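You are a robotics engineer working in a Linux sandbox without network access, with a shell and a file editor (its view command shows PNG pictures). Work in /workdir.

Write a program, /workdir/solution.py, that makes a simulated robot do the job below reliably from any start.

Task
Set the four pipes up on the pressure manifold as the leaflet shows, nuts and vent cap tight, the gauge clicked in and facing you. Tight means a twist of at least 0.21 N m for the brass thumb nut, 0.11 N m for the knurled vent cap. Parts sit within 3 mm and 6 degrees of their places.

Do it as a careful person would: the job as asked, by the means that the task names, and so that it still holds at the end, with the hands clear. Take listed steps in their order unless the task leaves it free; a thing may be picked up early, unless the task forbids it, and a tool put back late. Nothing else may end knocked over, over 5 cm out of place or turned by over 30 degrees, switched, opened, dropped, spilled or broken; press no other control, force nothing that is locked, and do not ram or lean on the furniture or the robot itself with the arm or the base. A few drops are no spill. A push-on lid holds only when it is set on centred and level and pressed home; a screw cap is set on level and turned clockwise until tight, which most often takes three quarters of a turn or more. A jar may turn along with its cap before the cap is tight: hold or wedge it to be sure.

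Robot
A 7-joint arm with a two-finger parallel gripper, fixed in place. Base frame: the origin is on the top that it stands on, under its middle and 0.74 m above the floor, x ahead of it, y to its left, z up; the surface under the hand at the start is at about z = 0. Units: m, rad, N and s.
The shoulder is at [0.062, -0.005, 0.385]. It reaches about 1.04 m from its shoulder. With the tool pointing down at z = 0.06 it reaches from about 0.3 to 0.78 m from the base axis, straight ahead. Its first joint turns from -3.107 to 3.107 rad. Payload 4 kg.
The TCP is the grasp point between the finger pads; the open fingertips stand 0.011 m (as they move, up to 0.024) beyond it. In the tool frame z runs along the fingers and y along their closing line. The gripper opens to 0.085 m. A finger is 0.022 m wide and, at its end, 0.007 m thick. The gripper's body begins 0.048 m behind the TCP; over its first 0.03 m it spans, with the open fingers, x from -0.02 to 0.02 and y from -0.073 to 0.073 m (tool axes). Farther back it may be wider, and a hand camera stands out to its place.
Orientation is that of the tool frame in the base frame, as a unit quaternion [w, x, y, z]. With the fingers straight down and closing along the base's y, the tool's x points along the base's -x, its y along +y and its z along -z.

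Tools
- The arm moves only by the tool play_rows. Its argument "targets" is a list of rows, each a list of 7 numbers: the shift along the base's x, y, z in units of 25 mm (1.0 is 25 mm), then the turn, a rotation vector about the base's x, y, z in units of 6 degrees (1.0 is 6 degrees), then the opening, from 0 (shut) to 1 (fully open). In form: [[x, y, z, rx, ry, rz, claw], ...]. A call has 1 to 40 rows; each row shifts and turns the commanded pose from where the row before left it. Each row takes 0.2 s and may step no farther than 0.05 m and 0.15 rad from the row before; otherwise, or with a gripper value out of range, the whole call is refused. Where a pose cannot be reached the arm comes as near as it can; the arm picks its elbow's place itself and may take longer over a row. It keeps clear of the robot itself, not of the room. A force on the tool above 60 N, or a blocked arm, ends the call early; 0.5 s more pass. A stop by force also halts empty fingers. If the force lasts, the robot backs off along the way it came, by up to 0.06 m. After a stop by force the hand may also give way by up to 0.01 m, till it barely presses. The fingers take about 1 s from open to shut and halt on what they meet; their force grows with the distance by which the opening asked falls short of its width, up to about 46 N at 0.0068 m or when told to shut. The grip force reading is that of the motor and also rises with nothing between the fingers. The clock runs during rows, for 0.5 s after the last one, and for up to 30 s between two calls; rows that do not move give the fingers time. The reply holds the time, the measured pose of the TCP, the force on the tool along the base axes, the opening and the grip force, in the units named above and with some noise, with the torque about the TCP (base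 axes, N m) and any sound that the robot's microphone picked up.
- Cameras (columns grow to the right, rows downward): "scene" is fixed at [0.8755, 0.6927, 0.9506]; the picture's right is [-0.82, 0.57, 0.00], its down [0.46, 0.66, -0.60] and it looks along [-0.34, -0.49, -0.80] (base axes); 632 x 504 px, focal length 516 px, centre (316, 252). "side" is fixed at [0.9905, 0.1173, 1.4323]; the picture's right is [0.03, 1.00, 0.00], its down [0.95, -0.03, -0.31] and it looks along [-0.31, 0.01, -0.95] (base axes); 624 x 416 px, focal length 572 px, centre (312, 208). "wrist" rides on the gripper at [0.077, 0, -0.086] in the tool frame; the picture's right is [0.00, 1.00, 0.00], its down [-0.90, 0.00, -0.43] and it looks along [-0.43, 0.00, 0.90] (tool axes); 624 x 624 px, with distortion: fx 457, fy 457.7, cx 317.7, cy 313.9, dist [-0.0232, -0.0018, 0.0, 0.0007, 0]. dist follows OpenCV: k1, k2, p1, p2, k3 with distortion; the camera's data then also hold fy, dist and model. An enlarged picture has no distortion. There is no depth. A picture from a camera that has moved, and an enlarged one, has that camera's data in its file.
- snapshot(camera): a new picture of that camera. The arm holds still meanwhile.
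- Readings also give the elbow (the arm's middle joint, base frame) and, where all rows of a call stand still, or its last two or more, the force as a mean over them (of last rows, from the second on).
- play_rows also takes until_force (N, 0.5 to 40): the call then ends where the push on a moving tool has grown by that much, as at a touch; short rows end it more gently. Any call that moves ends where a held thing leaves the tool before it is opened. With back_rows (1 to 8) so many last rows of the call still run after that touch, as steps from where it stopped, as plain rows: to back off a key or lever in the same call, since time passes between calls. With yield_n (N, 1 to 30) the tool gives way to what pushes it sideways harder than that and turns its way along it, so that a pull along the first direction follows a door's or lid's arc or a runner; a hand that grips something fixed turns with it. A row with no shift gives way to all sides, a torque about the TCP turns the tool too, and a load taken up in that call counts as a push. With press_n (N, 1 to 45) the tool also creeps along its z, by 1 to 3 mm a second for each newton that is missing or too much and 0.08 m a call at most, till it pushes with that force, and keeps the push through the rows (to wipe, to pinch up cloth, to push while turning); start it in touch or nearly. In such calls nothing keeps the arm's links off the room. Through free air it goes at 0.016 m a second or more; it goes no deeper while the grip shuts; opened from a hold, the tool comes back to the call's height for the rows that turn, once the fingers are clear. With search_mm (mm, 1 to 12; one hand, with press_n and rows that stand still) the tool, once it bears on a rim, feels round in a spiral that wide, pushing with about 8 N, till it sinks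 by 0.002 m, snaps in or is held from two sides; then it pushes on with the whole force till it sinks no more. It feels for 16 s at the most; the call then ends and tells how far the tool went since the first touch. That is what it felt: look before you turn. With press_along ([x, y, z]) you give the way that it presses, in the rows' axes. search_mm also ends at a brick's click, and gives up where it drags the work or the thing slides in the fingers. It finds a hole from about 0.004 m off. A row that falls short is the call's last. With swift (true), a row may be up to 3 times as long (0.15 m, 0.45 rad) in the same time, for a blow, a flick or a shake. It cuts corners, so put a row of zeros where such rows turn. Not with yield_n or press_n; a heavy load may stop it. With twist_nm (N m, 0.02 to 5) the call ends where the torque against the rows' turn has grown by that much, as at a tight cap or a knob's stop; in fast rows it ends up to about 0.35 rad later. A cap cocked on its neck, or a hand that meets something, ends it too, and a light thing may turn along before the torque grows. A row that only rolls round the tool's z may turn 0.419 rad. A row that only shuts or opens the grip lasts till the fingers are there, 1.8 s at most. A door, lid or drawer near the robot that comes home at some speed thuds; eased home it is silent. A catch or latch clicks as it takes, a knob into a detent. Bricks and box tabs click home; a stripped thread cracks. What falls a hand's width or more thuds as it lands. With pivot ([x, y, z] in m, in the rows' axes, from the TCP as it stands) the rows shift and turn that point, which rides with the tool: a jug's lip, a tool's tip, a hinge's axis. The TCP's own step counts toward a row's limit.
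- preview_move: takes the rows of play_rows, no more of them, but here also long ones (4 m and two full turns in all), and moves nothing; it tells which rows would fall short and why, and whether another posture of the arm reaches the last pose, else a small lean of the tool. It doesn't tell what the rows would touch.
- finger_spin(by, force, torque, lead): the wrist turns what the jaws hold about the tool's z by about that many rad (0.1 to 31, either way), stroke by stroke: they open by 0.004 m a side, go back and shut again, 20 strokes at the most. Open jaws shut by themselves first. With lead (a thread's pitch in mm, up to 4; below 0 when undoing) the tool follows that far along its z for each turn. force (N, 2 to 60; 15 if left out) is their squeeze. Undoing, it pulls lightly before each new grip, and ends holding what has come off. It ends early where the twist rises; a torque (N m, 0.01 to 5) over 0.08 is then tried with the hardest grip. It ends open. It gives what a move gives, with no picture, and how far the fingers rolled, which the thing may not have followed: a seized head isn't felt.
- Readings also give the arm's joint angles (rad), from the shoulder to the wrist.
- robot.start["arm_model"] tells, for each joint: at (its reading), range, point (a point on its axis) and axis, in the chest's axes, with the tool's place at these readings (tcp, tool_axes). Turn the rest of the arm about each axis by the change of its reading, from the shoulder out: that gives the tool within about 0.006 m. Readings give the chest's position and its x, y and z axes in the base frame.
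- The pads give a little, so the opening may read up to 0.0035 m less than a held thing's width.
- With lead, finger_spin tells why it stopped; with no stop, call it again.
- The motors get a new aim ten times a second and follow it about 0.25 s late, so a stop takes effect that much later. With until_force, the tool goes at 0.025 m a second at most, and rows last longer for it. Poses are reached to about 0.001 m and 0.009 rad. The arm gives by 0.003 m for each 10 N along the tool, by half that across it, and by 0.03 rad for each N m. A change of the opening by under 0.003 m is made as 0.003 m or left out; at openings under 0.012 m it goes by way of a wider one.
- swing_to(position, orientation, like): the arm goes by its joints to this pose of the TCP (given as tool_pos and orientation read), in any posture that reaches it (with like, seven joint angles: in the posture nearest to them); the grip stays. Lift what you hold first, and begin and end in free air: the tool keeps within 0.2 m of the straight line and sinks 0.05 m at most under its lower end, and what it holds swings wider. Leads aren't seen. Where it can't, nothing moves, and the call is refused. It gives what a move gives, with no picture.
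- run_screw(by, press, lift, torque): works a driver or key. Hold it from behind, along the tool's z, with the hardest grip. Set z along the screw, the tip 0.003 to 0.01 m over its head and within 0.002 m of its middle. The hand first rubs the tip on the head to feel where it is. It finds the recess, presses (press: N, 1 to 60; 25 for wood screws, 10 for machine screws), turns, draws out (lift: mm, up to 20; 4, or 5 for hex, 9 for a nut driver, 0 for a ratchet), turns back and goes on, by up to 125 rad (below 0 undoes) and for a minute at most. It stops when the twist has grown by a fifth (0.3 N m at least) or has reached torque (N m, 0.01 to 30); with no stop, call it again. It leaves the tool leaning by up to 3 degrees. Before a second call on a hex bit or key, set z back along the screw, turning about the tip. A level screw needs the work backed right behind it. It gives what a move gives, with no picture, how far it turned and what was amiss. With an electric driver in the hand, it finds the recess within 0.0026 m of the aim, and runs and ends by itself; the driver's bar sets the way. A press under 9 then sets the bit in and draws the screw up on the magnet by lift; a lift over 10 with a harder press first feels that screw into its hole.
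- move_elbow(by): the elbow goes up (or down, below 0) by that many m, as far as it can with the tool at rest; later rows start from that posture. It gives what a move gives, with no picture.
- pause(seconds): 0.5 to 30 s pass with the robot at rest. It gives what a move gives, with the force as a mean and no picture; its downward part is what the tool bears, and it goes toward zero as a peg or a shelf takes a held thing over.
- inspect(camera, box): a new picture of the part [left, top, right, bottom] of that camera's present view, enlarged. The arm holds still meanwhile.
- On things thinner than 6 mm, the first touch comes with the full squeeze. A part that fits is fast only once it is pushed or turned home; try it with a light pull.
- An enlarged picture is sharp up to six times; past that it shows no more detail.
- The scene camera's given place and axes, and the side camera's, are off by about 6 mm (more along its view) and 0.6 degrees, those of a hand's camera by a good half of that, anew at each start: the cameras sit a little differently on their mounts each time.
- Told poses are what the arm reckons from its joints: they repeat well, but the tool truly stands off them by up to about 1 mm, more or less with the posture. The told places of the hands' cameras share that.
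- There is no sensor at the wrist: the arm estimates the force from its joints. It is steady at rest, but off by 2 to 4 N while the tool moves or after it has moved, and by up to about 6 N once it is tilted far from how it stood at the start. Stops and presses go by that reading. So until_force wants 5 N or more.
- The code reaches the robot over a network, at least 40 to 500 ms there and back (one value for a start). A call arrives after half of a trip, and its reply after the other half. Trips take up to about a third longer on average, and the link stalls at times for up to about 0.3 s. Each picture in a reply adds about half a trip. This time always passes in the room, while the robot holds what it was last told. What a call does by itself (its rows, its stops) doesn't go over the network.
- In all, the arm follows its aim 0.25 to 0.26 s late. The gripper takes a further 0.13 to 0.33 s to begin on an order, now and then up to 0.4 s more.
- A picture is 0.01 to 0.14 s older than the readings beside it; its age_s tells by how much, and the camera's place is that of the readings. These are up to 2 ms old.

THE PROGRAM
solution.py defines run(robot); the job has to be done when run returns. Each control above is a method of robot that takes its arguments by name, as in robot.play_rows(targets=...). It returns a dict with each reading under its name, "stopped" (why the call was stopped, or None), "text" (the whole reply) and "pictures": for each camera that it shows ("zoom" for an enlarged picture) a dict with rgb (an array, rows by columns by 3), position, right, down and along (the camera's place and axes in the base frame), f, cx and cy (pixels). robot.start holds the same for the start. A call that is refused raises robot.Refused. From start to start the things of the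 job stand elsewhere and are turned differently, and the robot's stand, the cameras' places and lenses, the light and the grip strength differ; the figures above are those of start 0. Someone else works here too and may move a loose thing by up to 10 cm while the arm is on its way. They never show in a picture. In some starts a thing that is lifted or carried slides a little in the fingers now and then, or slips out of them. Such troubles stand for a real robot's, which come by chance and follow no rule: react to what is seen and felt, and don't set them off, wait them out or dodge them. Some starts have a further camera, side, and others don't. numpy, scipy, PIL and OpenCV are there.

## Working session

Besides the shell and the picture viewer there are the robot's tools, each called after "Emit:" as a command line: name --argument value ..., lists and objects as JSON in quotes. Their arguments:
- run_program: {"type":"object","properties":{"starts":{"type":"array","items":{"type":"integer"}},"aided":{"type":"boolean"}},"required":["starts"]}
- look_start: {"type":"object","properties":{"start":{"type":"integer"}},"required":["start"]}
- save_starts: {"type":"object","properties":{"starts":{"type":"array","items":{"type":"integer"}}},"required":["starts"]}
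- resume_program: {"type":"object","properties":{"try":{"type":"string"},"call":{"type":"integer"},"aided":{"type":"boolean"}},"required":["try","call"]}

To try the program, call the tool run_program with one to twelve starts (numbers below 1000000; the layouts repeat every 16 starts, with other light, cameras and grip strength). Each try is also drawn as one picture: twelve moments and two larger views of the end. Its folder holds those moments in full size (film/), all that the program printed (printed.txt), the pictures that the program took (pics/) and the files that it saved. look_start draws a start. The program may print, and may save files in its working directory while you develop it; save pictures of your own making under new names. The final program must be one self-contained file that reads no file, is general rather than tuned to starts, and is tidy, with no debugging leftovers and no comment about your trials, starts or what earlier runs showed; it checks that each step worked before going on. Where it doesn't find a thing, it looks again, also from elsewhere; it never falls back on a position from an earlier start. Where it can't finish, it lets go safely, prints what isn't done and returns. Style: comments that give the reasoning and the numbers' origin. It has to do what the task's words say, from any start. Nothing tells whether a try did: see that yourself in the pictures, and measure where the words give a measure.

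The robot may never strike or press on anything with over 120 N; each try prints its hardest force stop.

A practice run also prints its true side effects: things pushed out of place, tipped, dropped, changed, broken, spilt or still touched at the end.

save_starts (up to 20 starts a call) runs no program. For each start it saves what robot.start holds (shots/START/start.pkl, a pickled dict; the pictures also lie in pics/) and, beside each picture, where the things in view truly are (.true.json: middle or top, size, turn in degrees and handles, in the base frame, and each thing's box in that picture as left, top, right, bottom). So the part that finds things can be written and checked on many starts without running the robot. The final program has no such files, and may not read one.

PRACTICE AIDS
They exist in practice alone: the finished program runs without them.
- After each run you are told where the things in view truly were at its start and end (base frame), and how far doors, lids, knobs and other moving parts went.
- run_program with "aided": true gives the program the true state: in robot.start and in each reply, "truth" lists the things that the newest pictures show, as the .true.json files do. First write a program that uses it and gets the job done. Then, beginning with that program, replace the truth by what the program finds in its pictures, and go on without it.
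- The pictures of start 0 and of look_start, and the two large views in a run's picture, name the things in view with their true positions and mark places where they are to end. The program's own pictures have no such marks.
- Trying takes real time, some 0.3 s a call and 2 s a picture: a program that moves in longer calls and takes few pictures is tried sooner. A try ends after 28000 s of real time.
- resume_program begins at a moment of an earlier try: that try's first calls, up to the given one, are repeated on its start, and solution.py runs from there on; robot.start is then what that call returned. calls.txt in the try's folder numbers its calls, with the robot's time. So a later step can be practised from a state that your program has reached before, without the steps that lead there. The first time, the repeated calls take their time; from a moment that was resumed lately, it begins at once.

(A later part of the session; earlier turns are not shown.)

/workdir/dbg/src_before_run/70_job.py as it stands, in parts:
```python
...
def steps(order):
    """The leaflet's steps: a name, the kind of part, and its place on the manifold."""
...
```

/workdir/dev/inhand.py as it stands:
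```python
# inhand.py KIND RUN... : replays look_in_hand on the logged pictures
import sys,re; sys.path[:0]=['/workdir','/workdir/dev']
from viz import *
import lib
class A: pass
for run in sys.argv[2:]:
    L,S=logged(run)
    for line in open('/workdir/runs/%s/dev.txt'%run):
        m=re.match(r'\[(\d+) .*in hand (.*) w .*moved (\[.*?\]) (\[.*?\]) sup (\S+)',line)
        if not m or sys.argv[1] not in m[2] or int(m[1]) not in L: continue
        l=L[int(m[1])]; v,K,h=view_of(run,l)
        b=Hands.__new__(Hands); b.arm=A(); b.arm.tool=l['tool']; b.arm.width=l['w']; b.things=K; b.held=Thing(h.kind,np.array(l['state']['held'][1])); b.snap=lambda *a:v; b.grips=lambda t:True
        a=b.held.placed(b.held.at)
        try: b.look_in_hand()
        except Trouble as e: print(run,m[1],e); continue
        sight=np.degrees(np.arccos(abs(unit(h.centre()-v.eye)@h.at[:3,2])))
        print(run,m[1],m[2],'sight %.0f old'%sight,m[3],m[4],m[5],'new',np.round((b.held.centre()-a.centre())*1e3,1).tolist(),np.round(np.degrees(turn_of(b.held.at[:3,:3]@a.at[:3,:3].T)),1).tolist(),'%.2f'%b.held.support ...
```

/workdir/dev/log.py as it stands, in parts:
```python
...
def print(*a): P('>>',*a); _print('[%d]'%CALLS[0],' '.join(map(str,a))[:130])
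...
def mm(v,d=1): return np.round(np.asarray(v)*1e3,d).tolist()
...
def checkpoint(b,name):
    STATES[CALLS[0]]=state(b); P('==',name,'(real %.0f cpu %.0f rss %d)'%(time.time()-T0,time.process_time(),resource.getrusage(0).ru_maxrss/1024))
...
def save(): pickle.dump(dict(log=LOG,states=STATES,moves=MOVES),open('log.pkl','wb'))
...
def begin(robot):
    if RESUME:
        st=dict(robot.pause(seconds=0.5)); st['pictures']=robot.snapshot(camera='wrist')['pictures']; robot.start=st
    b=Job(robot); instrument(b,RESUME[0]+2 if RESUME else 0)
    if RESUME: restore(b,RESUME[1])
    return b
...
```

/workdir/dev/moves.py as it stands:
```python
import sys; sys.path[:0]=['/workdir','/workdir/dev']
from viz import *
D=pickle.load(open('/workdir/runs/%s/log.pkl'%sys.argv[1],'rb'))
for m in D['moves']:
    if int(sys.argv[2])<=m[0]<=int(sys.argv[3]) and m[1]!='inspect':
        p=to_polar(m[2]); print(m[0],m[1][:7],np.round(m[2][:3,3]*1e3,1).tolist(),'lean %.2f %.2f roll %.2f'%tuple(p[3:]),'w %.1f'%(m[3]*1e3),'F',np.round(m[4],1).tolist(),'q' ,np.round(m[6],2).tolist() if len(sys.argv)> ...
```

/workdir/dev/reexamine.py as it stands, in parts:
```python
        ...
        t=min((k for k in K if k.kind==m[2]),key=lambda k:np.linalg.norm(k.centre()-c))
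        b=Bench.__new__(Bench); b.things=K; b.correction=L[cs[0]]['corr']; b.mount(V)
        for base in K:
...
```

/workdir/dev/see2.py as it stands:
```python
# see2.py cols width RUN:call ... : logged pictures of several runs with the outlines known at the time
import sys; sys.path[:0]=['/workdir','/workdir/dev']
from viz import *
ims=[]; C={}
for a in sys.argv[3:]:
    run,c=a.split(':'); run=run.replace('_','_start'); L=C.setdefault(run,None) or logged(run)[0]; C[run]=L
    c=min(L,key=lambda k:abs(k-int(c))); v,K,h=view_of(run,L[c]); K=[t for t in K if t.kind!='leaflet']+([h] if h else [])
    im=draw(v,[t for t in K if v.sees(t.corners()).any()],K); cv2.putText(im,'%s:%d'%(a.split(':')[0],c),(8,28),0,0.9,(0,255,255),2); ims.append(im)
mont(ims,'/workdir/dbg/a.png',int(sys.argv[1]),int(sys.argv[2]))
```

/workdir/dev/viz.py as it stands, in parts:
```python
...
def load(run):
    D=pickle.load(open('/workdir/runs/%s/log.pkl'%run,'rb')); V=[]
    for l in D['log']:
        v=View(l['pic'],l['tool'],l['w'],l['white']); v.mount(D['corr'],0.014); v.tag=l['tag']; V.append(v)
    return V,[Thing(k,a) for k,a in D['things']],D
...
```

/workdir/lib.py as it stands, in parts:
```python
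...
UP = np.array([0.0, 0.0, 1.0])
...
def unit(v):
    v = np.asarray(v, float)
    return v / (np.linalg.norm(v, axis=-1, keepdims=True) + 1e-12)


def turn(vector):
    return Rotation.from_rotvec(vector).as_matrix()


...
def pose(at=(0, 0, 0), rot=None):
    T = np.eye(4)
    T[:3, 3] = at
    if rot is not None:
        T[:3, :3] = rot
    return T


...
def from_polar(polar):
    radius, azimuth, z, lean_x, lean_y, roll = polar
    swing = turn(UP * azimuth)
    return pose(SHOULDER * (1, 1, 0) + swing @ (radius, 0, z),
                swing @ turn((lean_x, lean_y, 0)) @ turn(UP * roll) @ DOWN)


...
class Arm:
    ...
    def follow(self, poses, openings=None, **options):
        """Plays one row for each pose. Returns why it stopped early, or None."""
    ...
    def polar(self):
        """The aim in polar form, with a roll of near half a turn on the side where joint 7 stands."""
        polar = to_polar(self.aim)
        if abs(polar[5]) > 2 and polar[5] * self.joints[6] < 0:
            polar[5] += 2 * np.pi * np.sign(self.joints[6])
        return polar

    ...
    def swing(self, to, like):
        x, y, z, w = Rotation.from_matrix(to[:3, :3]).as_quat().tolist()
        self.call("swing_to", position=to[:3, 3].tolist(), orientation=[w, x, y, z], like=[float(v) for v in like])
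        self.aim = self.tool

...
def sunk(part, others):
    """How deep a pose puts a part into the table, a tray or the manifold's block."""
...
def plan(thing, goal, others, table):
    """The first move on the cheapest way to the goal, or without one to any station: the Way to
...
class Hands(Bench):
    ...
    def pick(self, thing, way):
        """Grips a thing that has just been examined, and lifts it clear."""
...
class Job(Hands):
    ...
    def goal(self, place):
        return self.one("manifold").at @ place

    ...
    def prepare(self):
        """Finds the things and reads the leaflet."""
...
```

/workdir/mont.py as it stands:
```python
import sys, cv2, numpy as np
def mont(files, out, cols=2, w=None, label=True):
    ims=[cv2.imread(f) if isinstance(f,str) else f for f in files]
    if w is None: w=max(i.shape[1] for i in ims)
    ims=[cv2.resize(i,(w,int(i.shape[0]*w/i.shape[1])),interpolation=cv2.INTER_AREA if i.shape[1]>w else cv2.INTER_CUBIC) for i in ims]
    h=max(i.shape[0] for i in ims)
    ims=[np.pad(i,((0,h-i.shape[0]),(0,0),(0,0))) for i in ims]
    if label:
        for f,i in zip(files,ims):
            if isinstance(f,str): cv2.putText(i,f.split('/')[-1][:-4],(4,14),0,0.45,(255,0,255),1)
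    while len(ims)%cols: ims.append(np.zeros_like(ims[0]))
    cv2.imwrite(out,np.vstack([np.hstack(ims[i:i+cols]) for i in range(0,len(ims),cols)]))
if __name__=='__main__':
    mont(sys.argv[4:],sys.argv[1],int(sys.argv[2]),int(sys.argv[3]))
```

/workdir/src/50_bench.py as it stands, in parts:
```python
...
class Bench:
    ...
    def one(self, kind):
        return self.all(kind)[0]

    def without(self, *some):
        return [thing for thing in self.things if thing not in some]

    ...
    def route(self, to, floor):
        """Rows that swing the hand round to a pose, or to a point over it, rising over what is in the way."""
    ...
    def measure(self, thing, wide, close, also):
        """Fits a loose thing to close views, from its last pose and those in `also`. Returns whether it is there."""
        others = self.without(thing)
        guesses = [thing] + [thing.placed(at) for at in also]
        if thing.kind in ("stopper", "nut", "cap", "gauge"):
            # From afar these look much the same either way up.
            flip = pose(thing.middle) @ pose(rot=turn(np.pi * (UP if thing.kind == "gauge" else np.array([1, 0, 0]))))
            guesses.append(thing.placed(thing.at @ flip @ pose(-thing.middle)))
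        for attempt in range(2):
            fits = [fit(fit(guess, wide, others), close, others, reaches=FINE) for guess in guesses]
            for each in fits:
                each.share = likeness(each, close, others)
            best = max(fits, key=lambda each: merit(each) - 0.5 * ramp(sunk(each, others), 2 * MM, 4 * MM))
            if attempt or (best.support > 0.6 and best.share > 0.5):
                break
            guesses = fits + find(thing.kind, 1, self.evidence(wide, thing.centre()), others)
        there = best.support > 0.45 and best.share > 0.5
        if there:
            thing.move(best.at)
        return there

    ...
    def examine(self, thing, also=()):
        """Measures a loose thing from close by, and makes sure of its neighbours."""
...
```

```bash
cd /workdir && sed -n '/== black pipe/,$p' runs/041_start27/dev.txt | cut -c1-260 | head -9; python dev/moves.py 041_start27 500 525 q | cut -c1-190; grep -n -B6 -A2 "refused" runs/041_start18/dev.txt | cut -c1-230 | head -12; grep -h -B1 UNWOUND runs/0[34]*/dev.txt | cut -c1-150; grep -n swing runs/041_start27/calls.txt | head -2 | cut -c1-400
```

```text
[494 756s] == black pipe on port 3 (real 935 cpu 77 rss 337)
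[503 768s] examined yellow pipe [495.9, -325.3, 15.2] tilt 90.2 err [-0.1, -0.3, 0.2] tilt 90
[503 768s]   plan yellow pipe lean 45 gap 7.0 > lean 45 station [608.0, 44.0, 0.0] tilt 0
[515 790s]   in hand yellow pipe w 30.8 moved [0.1, 0.3, -0.0] [0.2, 0.2, -0.2] sup 0.98
[516 797s] >> yellow pipe on port 4: swing_to was refused (it found no way there; nothing moved); trying again.
[516 797s] RECOVER held yellow pipe w 30.8 tool [575.0, -363.0, 439.0]
[518 801s] >> yellow pipe on port 4: swing_to was refused (it found no way there; nothing moved); trying again.
[518 801s] RECOVER held yellow pipe w 30.8 tool [575.0, -363.0, 440.0]
[520 806s] >> yellow pipe on port 4: swing_to was refused (it found no way there; nothing moved); trying again.
500 play_ro [479.9, -348.2, 154.5] lean 0.02 0.00 roll -1.41 w 85.1 F [0.2, 0.7, 1.7] q [-0.38, 0.88, 0.58, 1.48, -0.56, 0.95, -0.98] n 20
501 move_el [480.3, -348.3, 155.0] lean 0.02 0.00 roll -1.41 w 85.1 F [0.4, -0.7, 1.4] q [-0.52, 0.83, 0.31, 1.47, -0.31, 0.88, -1.16] 0.3 n 0
504 preview [480.3, -348.3, 155.0] lean 0.02 0.00 roll -1.41 w 85.1 F [0.4, -0.7, 1.4] q [-0.52, 0.83, 0.31, 1.47, -0.31, 0.88, -1.16] n 19
505 play_ro [481.6, -296.9, 135.2] lean -0.36 -0.70 roll -0.48 w 46.5 F [0.5, -0.4, 1.2] q [0.2, 0.97, 0.73, 2.25, -0.09, -0.44, -0.88] n 18
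506 move_el [481.7, -297.3, 135.5] lean -0.36 -0.70 roll -0.48 w 46.5 F [0.5, 0.9, 0.1] q [-0.18, 0.84, 0.18, 2.23, -0.74, -0.64, -0.08] 0.3 n 0
507 play_ro [480.8, -297.6, 66.6] lean -0.35 -0.71 roll -0.48 w 46.5 F [-0.4, 1.6, 3.6] q [-0.23, 1.04, 0.12, 2.2, -0.64, -0.79, -0.22] 12 n 3
509 play_ro [479.0, -296.3, 56.1] lean -0.35 -0.70 roll -0.48 w 46.5 F [1.3, 0.9, 1.6] q [-0.23, 1.07, 0.12, 2.19, -0.64, -0.81, -0.24] n 1
510 play_ro [479.6, -297.1, 57.1] lean -0.35 -0.70 roll -0.48 w 46.5 F [-0.1, 2.0, 0.4] q [-0.23, 1.06, 0.12, 2.19, -0.64, -0.79, -0.23] n 3
511 play_ro [479.5, -296.9, 56.9] lean -0.35 -0.70 roll -0.48 w 46.5 F [-0.1, 1.9, 0.1] q [-0.23, 1.06, 0.12, 2.19, -0.64, -0.79, -0.23] n 3
512 play_ro [479.8, -296.7, 27.3] lean -0.35 -0.70 roll -0.48 w 46.5 F [0.5, -0.4, 3.1] q [-0.25, 1.15, 0.09, 2.15, -0.63, -0.84, -0.25] 12 n 10
513 play_ro [479.6, -296.6, 27.2] lean -0.35 -0.70 roll -0.48 w 30.8 F [0.4, -0.4, 3.6] q [-0.25, 1.15, 0.09, 2.15, -0.63, -0.84, -0.25] n 1
514 play_ro [479.7, -296.7, 57.3] lean -0.35 -0.70 roll -0.48 w 30.8 F [0.2, 0.1, 0.2] q [-0.24, 1.06, 0.11, 2.19, -0.64, -0.8, -0.22] n 5
516 play_ro [574.6, -362.7, 438.9] lean -0.00 -0.79 roll -0.48 w 30.8 F [0.2, -0.5, -0.1] q [-0.88, 0.32, -0.36, 1.69, -2.78, -0.38, 2.35] n 30
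517 play_ro [573.8, -363.2, 479.4] lean 0.00 -0.79 roll -0.48 w 30.8 F [0.6, 0.7, 1.5] q [-1.01, 0.31, -0.53, 1.6, -2.74, -0.51, 2.34] 40 n 5
518 play_ro [575.2, -362.8, 440.0] lean -0.00 -0.79 roll -0.48 w 30.8 F [1.1, -0.3, 3.1] q [-0.96, 0.34, -0.48, 1.68, -2.66, -0.4, 2.25] n 5
519 play_ro [574.9, -363.0, 480.5] lean -0.00 -0.79 roll -0.48 w 30.8 F [2.5, 1.5, -1.5] q [-1.03, 0.32, -0.56, 1.59, -2.72, -0.52, 2.32] 40 n 5
520 play_ro [575.3, -363.0, 440.0] lean 0.00 -0.79 roll -0.48 w 30.8 F [0.7, -0.7, 0.5] q [-0.99, 0.34, -0.5, 1.69, -2.64, -0.39, 2.23] n 5
521 play_ro [574.8, -362.9, 480.1] lean 0.00 -0.79 roll -0.49 w 30.8 F [0.3, -0.7, 0.5] q [-1.05, 0.32, -0.59, 1.6, -2.7, -0.51, 2.31] 40 n 5
522 play_ro [574.5, -362.8, 440.1] lean -0.00 -0.79 roll -0.48 w 30.8 F [-0.4, -0.2, 3.3] q [-0.97, 0.34, -0.48, 1.69, -2.65, -0.39, 2.24] n 5
523 play_ro [574.6, -362.3, 480.2] lean -0.01 -0.79 roll -0.48 w 30.8 F [0.9, 0.6, -0.6] q [-1.03, 0.31, -0.56, 1.6, -2.71, -0.52, 2.31] 40 n 5
524 play_ro [575.7, -362.6, 439.8] lean -0.01 -0.79 roll -0.48 w 30.8 F [0.5, 0.1, 2.6] q [-0.98, 0.34, -0.5, 1.68, -2.62, -0.4, 2.22] n 5
525 play_ro [575.1, -362.7, 479.9] lean 0.00 -0.79 roll -0.48 w 30.8 F [-2.1, 2.0, 0.4] q [-1.03, 0.31, -0.56, 1.59, -2.73, -0.51, 2.33] 40 n 5
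219-[1246 2497s]   sight cap ([1.0, -0.7], 'sup 0.78', '')
220-[1246 2497s]   confirm cap aside 1.0 over -0.7 turned 0.1 sup 0.78 
221-[1246 2497s] == vent cap (real 4538 cpu 112 rss 337)
222-[1254 2511s] examined gauge [321.6, 582.2, 15.5] tilt 84.2 
223-[1254 2511s]   plan gauge lean 42 gap 7.0 > lean 45 station [208.0, 357.0, 12.0] tilt 0
224-[1265 2539s]   in hand gauge w 48.0 moved [-0.1, 0.1, 0.5] [-0.1, 0.5, 0.1] sup 0.76
225:[1266 2546s] >> gauge: swing_to was refused (it found no way there; nothing moved); trying again.
226-[1266 2546s] RECOVER held gauge w 48.0 tool [304.0, 580.0, 451.0]
227:[1268 2552s] >> gauge: swing_to was refused (it found no way there; nothing moved); trying again.
228-[1268 2552s] RECOVER held gauge w 48.0 tool [303.0, 581.0, 440.0]
229:[1270 2557s] >> gauge: swing_to was refused (it found no way there; nothing moved); trying again.
230-[1270 2557s] RECOVER held gauge w 48.0 tool [304.0, 582.0, 440.0]
[343 466s] [-0.63, 0.9, -1.25, 1.55, -2.35, -1.39, 2.5]
[345 477s]   UNWOUND [0.01, 0.32, 0.02, 1.6, -0.03, 0.52, 0.03]
--
[226 305s]   in hand gasket w 5.5 moved [-0.3, -0.2, -0.7] [-0.1, -0.3, -0.0] sup 0.69
[228 314s]   UNWOUND [0.06, 0.33, -0.03, 1.59, 0.03, 0.52, -0.02]
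--
[757 1049s]   in hand nut w 30.0 moved [-0.7, 0.2, 0.5] [0.3, 0.7, -0.1] sup 0.84
[759 1064s]   UNWOUND [0.49, 0.32, -0.02, 1.59, 0.01, 0.52, -0.0]
--
[1128 2093s] == vent cap (real 4084 cpu 111 rss 337)
[1130 2103s]   UNWOUND [-0.6, 0.32, 0.02, 1.59, -0.02, 0.52, 0.03]
```

```bash
cd /workdir && sed -i 's/b.things=K; b.correction/b.things=K; b.held=None; b.correction/' dev/reexamine.py && (python dev/reexamine.py pipe $(ls runs | grep -E "^(038|041)_") > dbg/re_a.txt 2>&1 &) ; (python dev/reexamine.py nut,stopper,cap,gauge $(ls runs | grep -E "^(038|041)_") > dbg/re_b.txt 2>&1 &); ls dev shots | head -80; python - <<'E'
import pickle,glob,numpy as np
s=pickle.load(open(sorted(glob.glob('/workdir/shots/*/start.pkl'))[0],'rb'))
m=s['arm_model']; print(m)
E
grep -l UNWOUND runs/*/dev.txt
```

```text
dev:
data.py
ihsum.py
inhand.py
log.py
moves.py
percep.py
plans.py
pushes.py
reexamine.py
replay.py
resurvey.py
see.py
see2.py
survey0.py
survey1.py
t_all.py
t_capgauge.py
t_flick.py
t_gasket.py
t_right.py
t_step.py
t_torque.py
tmp.py
viz.py

shots:
0
1
10
11
12
13
14
15
2
3
4
5
6
7
8
9
{'at': [0.40771, 0.60755, 0.90984, 1.53659, -0.4962, 1.24267, -2.56459], 'range': [[-3.05433, 3.05433], [-2.19911, 2.19911], [-3.05433, 3.05433], [0.03491, 2.53073], [-3.05433, 3.05433], [-2.04204, 2.04204], [-3.05433, 3.05433]], 'point': [[0.06, 0.0, -0.1283], [0.0621, -0.0049, 0.0], [0.1749, 0.0368, 0.1728], [0.2874, 0.0897, 0.3426], [0.455, -0.0128, 0.2726], [0.5391, -0.0674, 0.2385], [0.5392, -0.0672, 0.0711]], 'axis': [[0.0, 0.0, 1.0], [-0.3965, 0.918, 0.0], [-0.524, -0.2263, -0.8211], [0.3516, 0.8206, -0.4506], [-0.7932, 0.5168, 0.3221], [0.5459, 0.8378, 0.0002], [-0.0002, -0.0001, 1.0]], 'slides': [False, False, False, False, False, False, False], 'tcp': [0.5392, -0.0672, -0.071], 'tool_axes':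 [[-1.0, 0.0005, -0.0002], [0.0005, 1.0, 0.0001], [0.0002, 0.0001, -1.0]]}
runs/037_start4/dev.txt
runs/038_start0/dev.txt
runs/038_start5/dev.txt
runs/041_start30/dev.txt
```

```bash
cd /workdir && cat > dev/fk.py <<'E'
import sys; sys.path[:0]=['/workdir','/workdir/dev']
from viz import *
M=pickle.load(open('/workdir/shots/0/start.pkl','rb'))['arm_model']
def fk(q):
    T=np.eye(4)
    for p,a,q0,x in zip(M['point'],M['axis'],M['at'],q):
        p=np.array(p); T=T@pose(p,turn(unit(np.array(a))*(x-q0)))@pose(-p)
    return pose((0,0,0.3846))@T@pose(M['tcp'],np.array(M['tool_axes']).T)
def path(a,b):
    P=np.array([fk(np.array(a)+(np.array(b)-a)*s)[:3,3] for s in np.linspace(0,1,21)])
    d=unit(P[-1]-P[0]); t=np.clip((P-P[0])@d,0,np.linalg.norm(P[-1]-P[0]))
    return 'off line %.3f sink %.3f'%(np.linalg.norm(P-P[0]-np.outer(t,d),axis=1).max(),min(P[0,2],P[-1,2])-P[:,2].min())
if __name__=='__main__':
    for run in ['037_start4','038_start0','038_start5','041_start30']:
        D=pickle.load(open('/workdir/runs/%s/log.pkl'%run,'rb'))['moves']
        for i,m in enumerate(D):
            if m[1]=='swing_to': print(run,np.round(D[i-2][6],2),np.round(D[i-1][6],2),np.round(m[6],2),path(D[i-1][6],m[6]))
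    print(path([-0.88,0.32,-0.36,1.69,-2.78,-0.38,2.35],[0.61,0.32,0,1.59,0,0.52,0]))
    print(path([0.71,0.35,-0.63,1.66,-2.56,-0.45,2.71],[-1.17,0.32,0,1.59,0,0.52,0]))
    print(fk([0.61,0.32,0,1.59,0,0.52,0])[:3,3])
E
python dev/fk.py
```

```text
037_start4 [-0.63  0.9  -1.25  1.55 -2.35 -1.39  2.5 ] [-0.72  0.7  -1.29  1.59 -1.93 -0.84  2.32] [ 0.01  0.32  0.02  1.6  -0.03  0.52  0.03] off line 0.151 sink 0.000
038_start0 [ 0.06  0.76 -0.01  2.26  0.04 -0.02  0.08] [ 0.03  0.3  -0.06  1.7   0.05  0.36  0.07] [ 0.06  0.33 -0.03  1.59  0.03  0.52 -0.02] off line 0.001 sink 0.000
038_start5 [ 0.04  0.88 -0.4   2.25 -0.76 -0.11 -1.38] [ 0.7   0.3   0.25  1.7  -0.27  0.37 -2.14] [ 0.49  0.32 -0.02  1.59  0.01  0.52 -0.  ] off line 0.004 sink 0.002
041_start30 [-1.44  1.01 -0.75  2.13 -1.13 -0.15  2.34] [-0.47  0.3   0.19  1.7  -0.18  0.36  0.93] [-0.6   0.32  0.02  1.59 -0.02  0.52  0.03] off line 0.002 sink 0.001
off line 0.218 sink 0.000
off line 0.474 sink 0.000
[0.57628433 0.36258233 0.44509857]
```

```bash
cd /workdir && python - <<'E'
import sys; sys.path[:0]=['/workdir/dev']
from fk import *
print(path([-0.88,0.32,-0.36,1.69,-2.78,-0.38,2.35],[-0.61,0.32,0,1.59,0,0.52,0]))
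print(path([0.71,0.35,-0.63,1.66,-2.56,-0.45,2.71],[1.17,0.32,0,1.59,0,0.52,0]))
for q in ([-0.88,0.32,-0.36,1.69,-2.78,-0.38,2.35],): print(fk(q)[:3,3])
for run in ['038_start0','041_start27']:
    D=pickle.load(open('/workdir/runs/%s/log.pkl'%run,'rb'))['moves']
    Q=np.array([m[6] for m in D]); print(run,'q6<0.1',(Q[:,5]<0.1).sum(),'of',len(Q))
import glob,os
for f in sorted(glob.glob('/workdir/runs/0[34]*/log.pkl')):
    D=pickle.load(open(f,'rb')).get('moves',[])
    if len(D)<500: continue
    ep=[];on=False
    for i,m in enumerate(D):
        w=m[6][5]<0.1 or abs(m[6][4])>2
        if w and not on: ep.append([m[0],np.round(m[6][2:],1).tolist()])
        if on and not w: ep[-1]+=['->',m[0],m[1][:5]]
        on=w
    if ep: print(f.split('/')[3],ep)
E
cat dbg/re_a.txt dbg/re_b.txt
```

```text
off line 0.133 sink 0.000
off line 0.136 sink 0.000
[ 0.57509154 -0.35951351  0.43986826]
038_start0 q6<0.1 16 of 1256
041_start27 q6<0.1 27 of 526
033_start0 [[249, [0.0, 2.2, -0.3, 0.0, -0.3], '->', 255, 'play_'], [287, [0.0, 2.3, 0.4, 0.1, 1.1], '->', 289, 'play_'], [377, [0.1, 2.2, 0.1, -0.3, -0.1], '->', 387, 'play_'], [438, [-0.7, 2.0, -0.7, -0.2, 1.7], '->', 450, 'play_']]
036_start1 [[314, [0.5, 2.4, -0.3, -0.3, -0.4], '->', 325, 'play_'], [378, [-0.6, 2.3, -0.1, -0.2, 1.0], '->', 392, 'play_'], [438, [-0.1, 2.1, 0.0, 0.0, 0.6], '->', 440, 'play_'], [445, [-0.6, 2.1, -1.1, -0.0, 2.5], '->', 454, 'play_']]
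036_start11 [[227, [0.0, 2.2, -0.3, 0.1, -0.5], '->', 229, 'play_'], [252, [-0.0, 2.2, 0.1, 0.0, -0.0], '->', 261, 'play_'], [386, [0.3, 2.4, -0.1, -0.3, -0.3], '->', 399, 'play_'], [446, [0.4, 2.4, 0.6, -0.5, -0.6], '->', 457, 'play_'], [579, [0.7, 2.2, -0.1, -0.4, -0.9], '->', 590, 'play_'], [796, [0.5, 2.4, -0.3, -0.9, -0.5]]]
036_start13 [[242, [0.2, 2.2, -0.1, 0.1, -0.1], '->', 256, 'play_'], [339, [0.6, 2.3, 0.3, -0.1, -1.0], '->', 353, 'play_'], [414, [-0.2, 2.3, 0.2, -0.3, 0.1], '->', 427, 'play_']]
036_start14 [[361, [0.0, 2.2, 0.0, 0.1, -0.4], '->', 363, 'play_'], [387, [0.0, 2.2, -0.3, 0.1, -0.1], '->', 391, 'play_'], [415, [0.1, 2.2, -0.0, 0.0, -1.1], '->', 417, 'play_'], [420, [0.2, 2.1, 0.5, -0.1, -0.6], '->', 433, 'play_'], [873, [0.1, 2.3, -0.5, -0.4, -0.8], '->', 877, 'play_']]
036_start2 [[157, [-0.0, 2.2, 0.5, -0.1, -0.5], '->', 166, 'play_'], [223, [0.1, 2.3, 0.3, -0.2, -0.3], '->', 236, 'play_'], [397, [-0.7, 2.1, -1.4, -0.1, 2.7], '->', 407, 'play_'], [471, [0.7, 2.2, -0.2, 0.0, -0.6], '->', 472, 'move_'], [473, [-0.2, 2.2, 2.1, 0.6, -2.9], '->', 484, 'play_'], [648, [0.2, 2.3, -0.3, -0.2, -0.0], '->', 662, 'play_']]
036_start3 [[247, [0.1, 2.2, 0.4, -0.1, -0.4], '->', 260, 'play_'], [308, [0.2, 2.3, 0.4, -0.3, -0.4], '->', 321, 'play_'], [505, [-0.4, 2.0, 0.6, 0.1, -0.2], '->', 514, 'play_'], [574, [-0.3, 2.0, -0.1, 0.1, 0.5], '->', 575, 'move_'], [576, [-0.6, 2.0, -0.8, -0.3, 1.4], '->', 583, 'play_'], [883, [0.1, 2.1, -0.1, 0.0, -0.0], '->', 895, 'play_']]
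036_start6 [[254, [0.6, 2.3, 0.1, -0.0, -0.7], '->', 268, 'play_'], [303, [0.5, 2.4, -0.4, -0.4, -1.3], '->', 310, 'play_'], [648, [0.4, 2.3, -0.2, -0.0, -0.2], '->', 664, 'play_'], [774, [-0.0, 2.3, 0.2, 0.0, -0.2], '->', 776, 'play_'], [899, [-0.0, 2.2, -0.0, 0.1, 0.0], '->', 902, 'play_']]
036_start7 [[340, [0.7, 2.3, 0.3, -0.0, -1.2], '->', 354, 'play_'], [411, [-0.7, 2.3, 0.3, -0.1, 0.8]]]
038_start0 [[189, [-0.0, 2.2, 0.5, 0.1, 0.3], '->', 194, 'play_'], [216, [-0.0, 2.3, 0.0, 0.0, 0.1], '->', 227, 'play_']]
038_start12 [[193, [0.0, 2.2, -0.4, 0.1, 0.4], '->', 199, 'play_']]
038_start4 [[293, [-0.0, 2.2, 0.1, 0.1, 0.0], '->', 298, 'play_']]
038_start5 [[750, [-0.4, 2.2, -0.8, -0.1, -1.4], '->', 758, 'play_'], [1189, [-0.6, 2.3, 2.0, 1.1, -3.1], '->', 1192, 'play_']]
041_start18 [[1256, [0.7, 1.9, 0.2, -0.2, -0.5]]]
041_start24 [[128, [0.0, 2.2, -0.2, 0.0, 0.2], '->', 134, 'play_']]
041_start27 [[132, [-0.0, 2.2, 0.2, 0.1, 0.1], '->', 137, 'play_'], [505, [0.7, 2.2, -0.1, -0.4, -0.9]]]
041_start30 [[1054, [-0.8, 2.1, -1.2, -0.2, 2.4], '->', 1124, 'play_'], [1125, [-0.8, 2.1, -1.1, -0.1, 2.3], '->', 1129, 'play_']]
041_start31 [[193, [0.0, 2.2, -0.2, 0.1, -0.1], '->', 200, 'play_']]
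041_start23 479 black pipe True old [-0.1, 1.7, -0.6] 0.1 new [-0.0, 1.7, 0.2] 0.1 true 0 sunk -0.2
041_start30 409 blue pipe True old [-0.1, 0.2, -2.1] 0.1 new [-0.1, 0.1, -1.3] 0.2 true 0 sunk 1.4
041_start30 441 green pipe True old [-0.1, -0.2, -1.9] 0.2 new [0.1, -0.2, -1.1] 0.3 true 0 sunk 1.2
041_start30 477 black pipe True old [-0.3, 0.0, -2.0] 0.0 new [-0.4, -0.0, -1.4] 0.1 true 0 sunk 1.5
041_start30 514 yellow pipe True old [-0.2, -0.7, -2.0] 0.1 new [-0.2, -0.8, -1.2] 0.2 true 0 sunk 1.3
74 [-0.15  0.1  -0.65 -0.1   0.07 -0.03] [0.54 0.54 0.57 0.53 0.52 0.54]
038_start0 815 nut True old [0.2, -0.3, -1.5] 0.1 new [0.2, -0.3, -1.5] 0.1 true 0 sunk 1.6
038_start1 564 stopper True old [0.5, 0.1, -3.4] 178.4 new [0.3, 0.2, -1.2] 0.4 true 0 sunk 0.8
038_start10 732 stopper True old [-0.5, -0.5, -1.6] 0.3 new [-0.5, -0.5, -1.6] 0.3 true 0 sunk 1.2
041_start18 840 nut True old [0.0, -0.0, -5.0] 0.9 new [0.4, 0.2, -0.0] 173.8 true 180 sunk 1.5
041_start23 652 stopper True old [1.1, 1.7, -0.0] 61.2 new [1.1, 1.7, -0.0] 61.2 true 61 sunk 0.4
041_start30 549 stopper True old [-0.0, -0.6, -2.4] 0.3 new [-0.0, -0.6, -2.4] 0.3 true 0 sunk 2.0
041_start30 585 stopper True old [-0.5, -0.5, -2.1] 0.3 new [-0.5, -0.5, -2.1] 0.3 true 0 sunk 1.7
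041_start30 622 stopper True old [0.3, -0.1, -2.2] 0.2 new [0.3, -0.1, -2.2] 0.2 true 0 sunk 1.8
041_start30 654 stopper True old [-0.6, -0.4, -2.6] 0.3 new [-0.6, -0.4, -2.6] 0.3 true 0 sunk 2.1
041_start30 728 nut True old [1.1, -1.5, -1.9] 37.0 new [1.1, -1.5, -1.9] 37.0 true 36 sunk 2.7
041_start30 757 nut True old [0.2, -0.8, -1.7] 1.6 new [0.2, -0.8, -1.7] 1.6 true 0 sunk 2.0
041_start30 848 nut True old [1.2, -0.8, -1.4] 1.6 new [1.2, -0.8, -1.4] 1.6 true 0 sunk 1.7
100 [-0.11  0.07 -0.86 -0.11  0.07 -0.86] [0.57 0.63 0.64 0.57 0.63 0.64]
```

```bash
cd /workdir && sed -i 's/ramp(sunk(each, others), 2 \* MM, 4 \* MM)/ramp(sunk(each, others), 2.5 * MM, 4.5 * MM)/' src/50_bench.py
cat > dev/t_wind.py <<'E'
def Q(b,tag): print(tag,np.round(b.arm.joints,2).tolist(),mm(b.arm.tool[:3,3],0))
def mkfk(M,chest):
    def fk(q):
        T=np.eye(4)
        for p,a,q0,x in zip(M['point'],M['axis'],M['at'],q):
            p=np.array(p); T=T@pose(p,turn(unit(np.array(a))*(x-q0)))@pose(-p)
        return pose(chest)@T@pose(M['tcp'],np.array(M['tool_axes']).T)
    return fk
def run(robot):
    fk=mkfk(robot.start['arm_model'],(0,0,0.3846))
    b=begin(robot); arm=b.arm
    try:
        prepare(b)
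        part=b.one('yellow pipe'); b.examine(part); mv=plan(part,b.goal(b.steps[7].place),b.without(part),b.table); b.pick(part,mv[0]); Q(b,'picked'); checkpoint(b,'picked')
        _,az,_,_,_,roll=arm.polar()
        arm.follow(b.route(from_polar([0.63,az,0.44,0,-0.79,roll]),0.3)); Q(b,'up'); checkpoint(b,'up')
        home=np.array([az,0.35,0,1.6,0,0.5,0])
        try: arm.swing(from_polar([0.63,az,0.44,0,-0.7,0]),home); Q(b,'whole ok')
        except Trouble as e: print(e)
        q=np.array(arm.joints)
        for s in (0.25,0.5,0.75,1):
            t=q+(home-q)*s
            try: arm.swing(fk(t),t); Q(b,'part %.2f ok'%s)
            except Trouble as e: print(s,e)
    except Trouble as e: print('GIVING UP',e)
    finally: save()
E
python build.py dev/t_wind.py
```

```text
(no output)
```

Emit:
run_program --starts '[27]' --aided true

```text
start 27: the program ran to its end; ended at 209 s after 145 calls; force stops 0; side effects: hm pipe yellow is still touched; picture: runs/042_start27/film.png
truly, at the start (base frame, m): pressure manifold middle [0.49, 0.15, 0.077], turned 90.0 degrees; flat gasket middle [0.605, -0.085, 0.022], turned 90.0 degrees; blue test pipe middle [0.311, -0.238, 0.045], turned -115.0 degrees; brass stopper middle [0.627, 0.123, 0.02], turned 165.0 degrees; flat gasket middle [0.535, -0.085, 0.022], turned 90.0 degrees; green test pipe middle [0.348, -0.329, 0.045], turned -6.0 degrees; brass stopper middle [0.535, -0.16, 0.028], turned 90.0 degrees; flat gasket middle [0.465, -0.085, 0.022], turned 90.0 degrees; black test pipe middle [0.601, 0.054, 0.045], turned 73.0 degrees; brass stopper middle [0.465, -0.16, 0.028], turned 90.0 degrees; flat gasket middle [0.395, -0.085, 0.022], turned 90.0 degrees; yellow test pipe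 middle [0.495, -0.321, 0.015], turned 27.0 degrees; brass stopper middle [0.455, -0.382, 0.02], turned 101.0 degrees; clamp yoke middle [0.493, 0.376, 0.025], turned 172.0 degrees; brass thumb nut middle [0.562, 0.526, 0.016], turned -29.0 degrees; brass thumb nut middle [0.545, 0.464, 0.016], turned 82.0 degrees
truly, at the end (base frame, m): pressure manifold middle [0.49, 0.15, 0.077], turned 90.0 degrees; flat gasket middle [0.605, -0.085, 0.022], turned 90.0 degrees; blue test pipe middle [0.311, -0.238, 0.045], turned -115.0 degrees; brass stopper middle [0.627, 0.123, 0.02], turned 165.0 degrees; flat gasket middle [0.535, -0.085, 0.022], turned 90.0 degrees; green test pipe middle [0.348, -0.329, 0.045], turned -6.0 degrees; brass stopper middle [0.535, -0.16, 0.028], turned 90.0 degrees; flat gasket middle [0.465, -0.085, 0.022], turned 90.0 degrees; black test pipe middle [0.601, 0.054, 0.045], turned 73.0 degrees; brass stopper middle [0.465, -0.16, 0.028], turned 90.0 degrees; flat gasket middle [0.395, -0.085, 0.022], turned 90.0 degrees; yellow test pipe middle [0.605, -0.376, 0.405], turned 1.0 degrees; brass stopper middle [0.455, -0.382, 0.02], turned 101.0 degrees; clamp yoke middle [0.493, 0.376, 0.025], turned 172.0 degrees; brass thumb nut middle [0.562, 0.526, 0.016], turned -29.0 degrees; brass thumb nut middle [0.545, 0.464, 0.016], turned 82.0 degrees
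[139] picked [0.02, 1.28, 0.22, 2.19, -0.81, -1.06, -0.43] [479.0, -290.0, 54.0]
[140] up [-0.92, 0.33, -0.41, 1.68, -2.74, -0.39, 2.3] [579.0, -358.0, 441.0]
[140] swing_to was refused (it found no way there; nothing moved)
[141] part 0.25 ok [-0.87, 0.34, -0.36, 1.66, -2.03, -0.19, 1.71] [619.0, -406.0, 511.0]
[142] part 0.50 ok [-0.72, 0.34, -0.16, 1.64, -1.46, 0.07, 1.23] [662.0, -372.0, 537.0]
[143] part 0.75 ok [-0.68, 0.35, -0.1, 1.62, -0.67, 0.27, 0.56] [656.0, -334.0, 489.0]
[144] part 1.00 ok [-0.6, 0.35, 0.01, 1.6, -0.01, 0.51, 0.0] [581.0, -359.0, 425.0]
```

```bash
cd /workdir && sed -n '/== gasket on port 3/,/== gasket on port 4/p' runs/041_start31/dev.txt | cut -c1-170; grep -n -B4 -A9 "no longer" runs/041_start41/dev.txt | cut -c1-170; grep -h TRUE runs/041_*/dev.txt | cut -c1-330; grep -c "snap" runs/041_*/dev.txt | tr '\n' ' '
```

```text
[305 522s] == gasket on port 3 (real 664 cpu 60 rss 338)
[315 536s] examined gasket [536.7, 7.2, 21.3] tilt 0.5 err [-0.3, -0.8, -0.7] tilt 0
[327 569s]   pushed, opening 52.0
[338 582s]   track gasket tray [0.3, 0.2] -0.18 sup 0.86
[338 582s] examined gasket [567.0, 12.8, 15.6] tilt 21.4 err [0.0, -1.2, -0.4] tilt 22
[338 582s]   plan gasket lean 12 gap 7.0 > lean 30 goal
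[350 602s]   in hand gasket w 5.6 moved [3.0, 0.6, -4.9] [-0.0, 1.5, -0.0] sup 0.74
[355 617s]   in hand gasket w 5.6 moved [-0.2, -0.2, 0.4] [-0.0, 0.3, -0.0] sup 0.75
[363 629s] >> gasket on port 4: the gasket needs a new grip; trying again.
[363 629s] RECOVER held None w 20.0 tool [622.0, 243.0, 69.0]
[371 642s]   track manifold [0.5, -1.6] -0.08 sup 0.49
[371 642s] reviewed; undone ['gasket on port 4']
[380 654s] examined gasket [615.1, 228.6, 1.3] tilt 0.6 err [0.1, -1.4, -0.7] tilt 0
[380 654s]   plan gasket lean 30 gap 7.0 > lean 30 goal
[393 677s] >> gasket on port 4: the fingers missed the gasket; trying again.
[393 677s] RECOVER held None w 20.0 tool [601.0, 223.0, 27.0]
[401 691s]   track manifold [0.1, 0.1] -0.01 sup 0.49
[401 691s] reviewed; undone ['gasket on port 4']
[410 702s] examined gasket [616.5, 228.2, 1.4] tilt 0.6 err [-0.5, -0.8, -0.6] tilt 0
[410 702s]   plan gasket lean 30 gap 7.0 > lean 30 goal
[421 721s]   in hand gasket w 4.4 moved [-0.5, 1.3, 0.1] [0.0, 0.2, 0.0] sup 0.75
[424 734s]   SOUND [('heard', 'thud')]
[425 735s]   STOP row 1: the held thing left the tool F [2.8, 0.5, 2.8]
[425 735s] >> gasket on port 4: the arm stopped: stopped in row 1: the held thing left the tool; the commanded pose is now the measured one; trying again.
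[425 735s] RECOVER held gasket w 0.0 tool [501.0, 321.0, 192.0]
[433 748s]   track manifold [-0.2, -0.3] -0.01 sup 0.49
[433 748s] reviewed; undone ['gasket on port 4']
[441 757s]   track manifold [-0.4, 0.1] 0.12 sup 0.63
[441 757s]   NOT THERE gasket [485.3, 319.3, 34.1] err [0.3, 49.3, 11.1] tilt 0
[455 785s] FIND NEAR True gasket [357.0, 240.6, 2.4] tilt 0.7 err [0.0, -1.4, 0.4] tilt 180
[464 797s] examined gasket [357.0, 240.6, 1.4] tilt 0.7 err [0.0, -1.4, -0.6] tilt 180
[464 797s]   plan gasket lean 31 gap 7.0 > lean 30 goal
[472 814s]   STOP row 1: the held thing left the tool F [2.7, 0.4, 1.2]
[473 815s] >> gasket on port 4: the fingers missed the gasket; trying again.
[473 815s] RECOVER held None w 20.0 tool [369.0, 226.0, 30.0]
[480 826s]   track manifold [0.7, 0.0] -0.16 sup 0.52
[480 826s] reviewed; undone ['gasket on port 4']
[496 845s] examined gasket [363.5, 254.8, 1.5] tilt 0.6 err [-0.5, -1.2, -0.5] tilt 180
[496 845s]   plan gasket lean 30 gap 7.0 > lean 30 goal
[507 868s]   in hand gasket w 4.8 moved [0.3, 0.4, -0.1] [0.1, -0.6, 0.0] sup 0.79
[511 878s]   in hand gasket w 4.8 moved [-0.4, 0.5, -0.3] [0.1, 0.2, 0.0] sup 0.73
[512 878s]   track manifold [0.2, 0.5] 0.04 sup 0.41
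[517 884s]   hanging [0.7, -0.2] tilt 2.6 err [-0.1, -0.7, -13.6] tilt 162
[517 884s] == gasket on port 4 (real 1002 cpu 73 rss 338)
120-[696 1194s] examined nut [492.2, 360.3, 15.3] tilt 2.0 err [0.2, 0.3, -0.7] tilt 0
121-[696 1194s]   plan nut lean 2 gap 7.0 > lean 0 goal
122-[699 1203s]   TRUTH new place brass thumb nut [492.0, 341.0, 16.0] tilt 0
123-[700 1203s]   TRUTH new place brass thumb nut [492.0, 304.0, 16.0] tilt 0
124:[700 1203s] >> left nut: the nut is no longer where it was; trying again.
125-[700 1203s] RECOVER held None w 43.2 tool [491.0, 360.0, 76.0]
126-[707 1215s]   track manifold [0.1, 0.2] -0.0 sup 0.52
127-[707 1215s] reviewed; undone ['left nut']
128-[716 1229s]   NOT THERE nut [492.7, 360.0, 15.3] err [0.7, 56.0, -0.7] tilt 0
129-[732 1254s] FIND NEAR True nut [492.2, 304.8, 15.2] tilt 0.9 err [0.2, 0.8, -0.8] tilt 0
130-[741 1268s] examined nut [492.2, 305.0, 15.6] tilt 2.2 err [0.2, 1.0, -0.4] tilt 0
131-[741 1268s]   plan nut lean 2 gap 7.0 > lean 0 goal
132-[754 1290s]   in hand nut w 29.2 moved [0.1, -0.6, 0.1] [0.2, -1.2, 0.0] sup 0.86
133-[758 1298s]   in hand nut w 29.2 moved [-0.6, 0.1, -0.5] [0.1, 0.1, 0.0] sup 0.90
[1219 2195s] TRUE aside/over/tilt gas 0.1/1.5/0 gas 0.1/1.5/0 gas 1.0/1.5/0 gas 0.1/1.5/0 blu 0.1/1.0/0 gre 0.0/1.0/0 bla 0.0/1.0/0 yel 0.1/1.0/0 sto 0.1/0.5/0 sto 1.4/0.5/0 sto 1.0/0.5/0 sto 0.1/0.5/0 yok 1.0/0.9/0 nut 0.1/1.0/0 nut 0.1/1.0/0
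[1140 2097s] TRUE aside/over/tilt gas 1.1/1.5/0 gas 0.0/1.5/0 gas 1.4/1.5/0 gas 1.1/1.5/0 blu 1.0/1.0/0 gre 1.0/1.0/0 bla 0.1/1.0/0 yel 0.1/1.0/0 sto 1.0/0.5/0 sto 1.0/0.5/0 sto 0.0/0.5/0 sto 1.1/0.5/0 yok 0.1/1.0/0 nut 0.4/1.0/0 nut 0.7/1.0/0
[1226 2016s] TRUE aside/over/tilt gas 0.8/1.5/0 gas 0.8/1.5/0 gas 1.4/1.5/0 gas 0.9/1.5/0 blu 0.3/1.0/0 gre 0.9/1.0/0 bla 1.4/1.0/0 yel 1.0/1.0/0 sto 0.8/0.5/0 sto 0.8/0.5/0 sto 0.9/0.5/0 sto 0.9/0.5/0 yok 0.1/0.9/0 nut 0.4/1.0/0 nut 0.7/1.0/0
[1205 2233s] TRUE aside/over/tilt gas 0.5/1.5/0 gas 0.6/1.5/0 gas 0.9/1.5/0 gas 0.2/1.5/0 blu 0.5/1.0/0 gre 0.4/1.0/0 bla 0.6/1.0/0 yel 0.8/1.0/0 sto 0.9/0.5/0 sto 0.4/0.5/0 sto 0.6/0.5/0 sto 0.2/0.5/0 yok 0.7/0.9/0 nut 1.1/1.0/0 nut 0.3/1.0/0
[1366 2586s] TRUE aside/over/tilt gas 1.2/1.5/0 gas 0.7/1.5/0 gas 0.7/1.5/0 gas 0.4/1.5/180 blu 1.2/1.0/0 gre 0.7/1.0/0 bla 0.7/1.0/0 yel 0.6/1.0/0 sto 0.3/0.5/0 sto 0.9/0.5/0 sto 0.5/0.5/0 sto 0.4/0.5/0 yok 0.6/1.0/0 nut 0.7/1.0/0 nut 0.6/1.0/0
[1252 2398s] TRUE aside/over/tilt gas 0.6/1.5/0 gas 0.5/1.5/0 gas 0.9/1.5/0 gas 0.3/1.5/0 blu 0.5/1.0/0 gre 0.5/1.0/0 bla 0.7/1.0/0 yel 0.3/1.0/0 sto 0.4/0.5/0 sto 0.5/0.5/0 sto 0.9/0.5/0 sto 0.9/0.5/0 yok 0.7/0.9/0 nut 0.5/1.0/0 nut 0.5/1.0/0
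[1209 2402s] TRUE aside/over/tilt gas 1.3/1.5/0 gas 0.6/1.5/0 gas 0.7/1.5/0 gas 0.9/1.5/0 blu 1.3/1.0/0 gre 0.6/1.0/0 bla 0.7/1.0/0 yel 0.9/1.0/0 sto 1.3/0.5/0 sto 2.0/0.5/0 sto 1.6/0.5/0 sto 0.9/0.5/0 yok 1.1/1.0/0 nut 0.7/1.0/0 nut 0.8/1.0/0
runs/041_start18/dev.txt:0 runs/041_start19/dev.txt:0 runs/041_start23/dev.txt:1 runs/041_start24/dev.txt:1 runs/041_start27/dev.txt:0 runs/041_start29/dev.txt:1 runs/041_start30/dev.txt:1 runs/041_start31/dev.txt:1 runs/041_start41/dev.txt:1 runs/041_start42/dev.txt:1 
```

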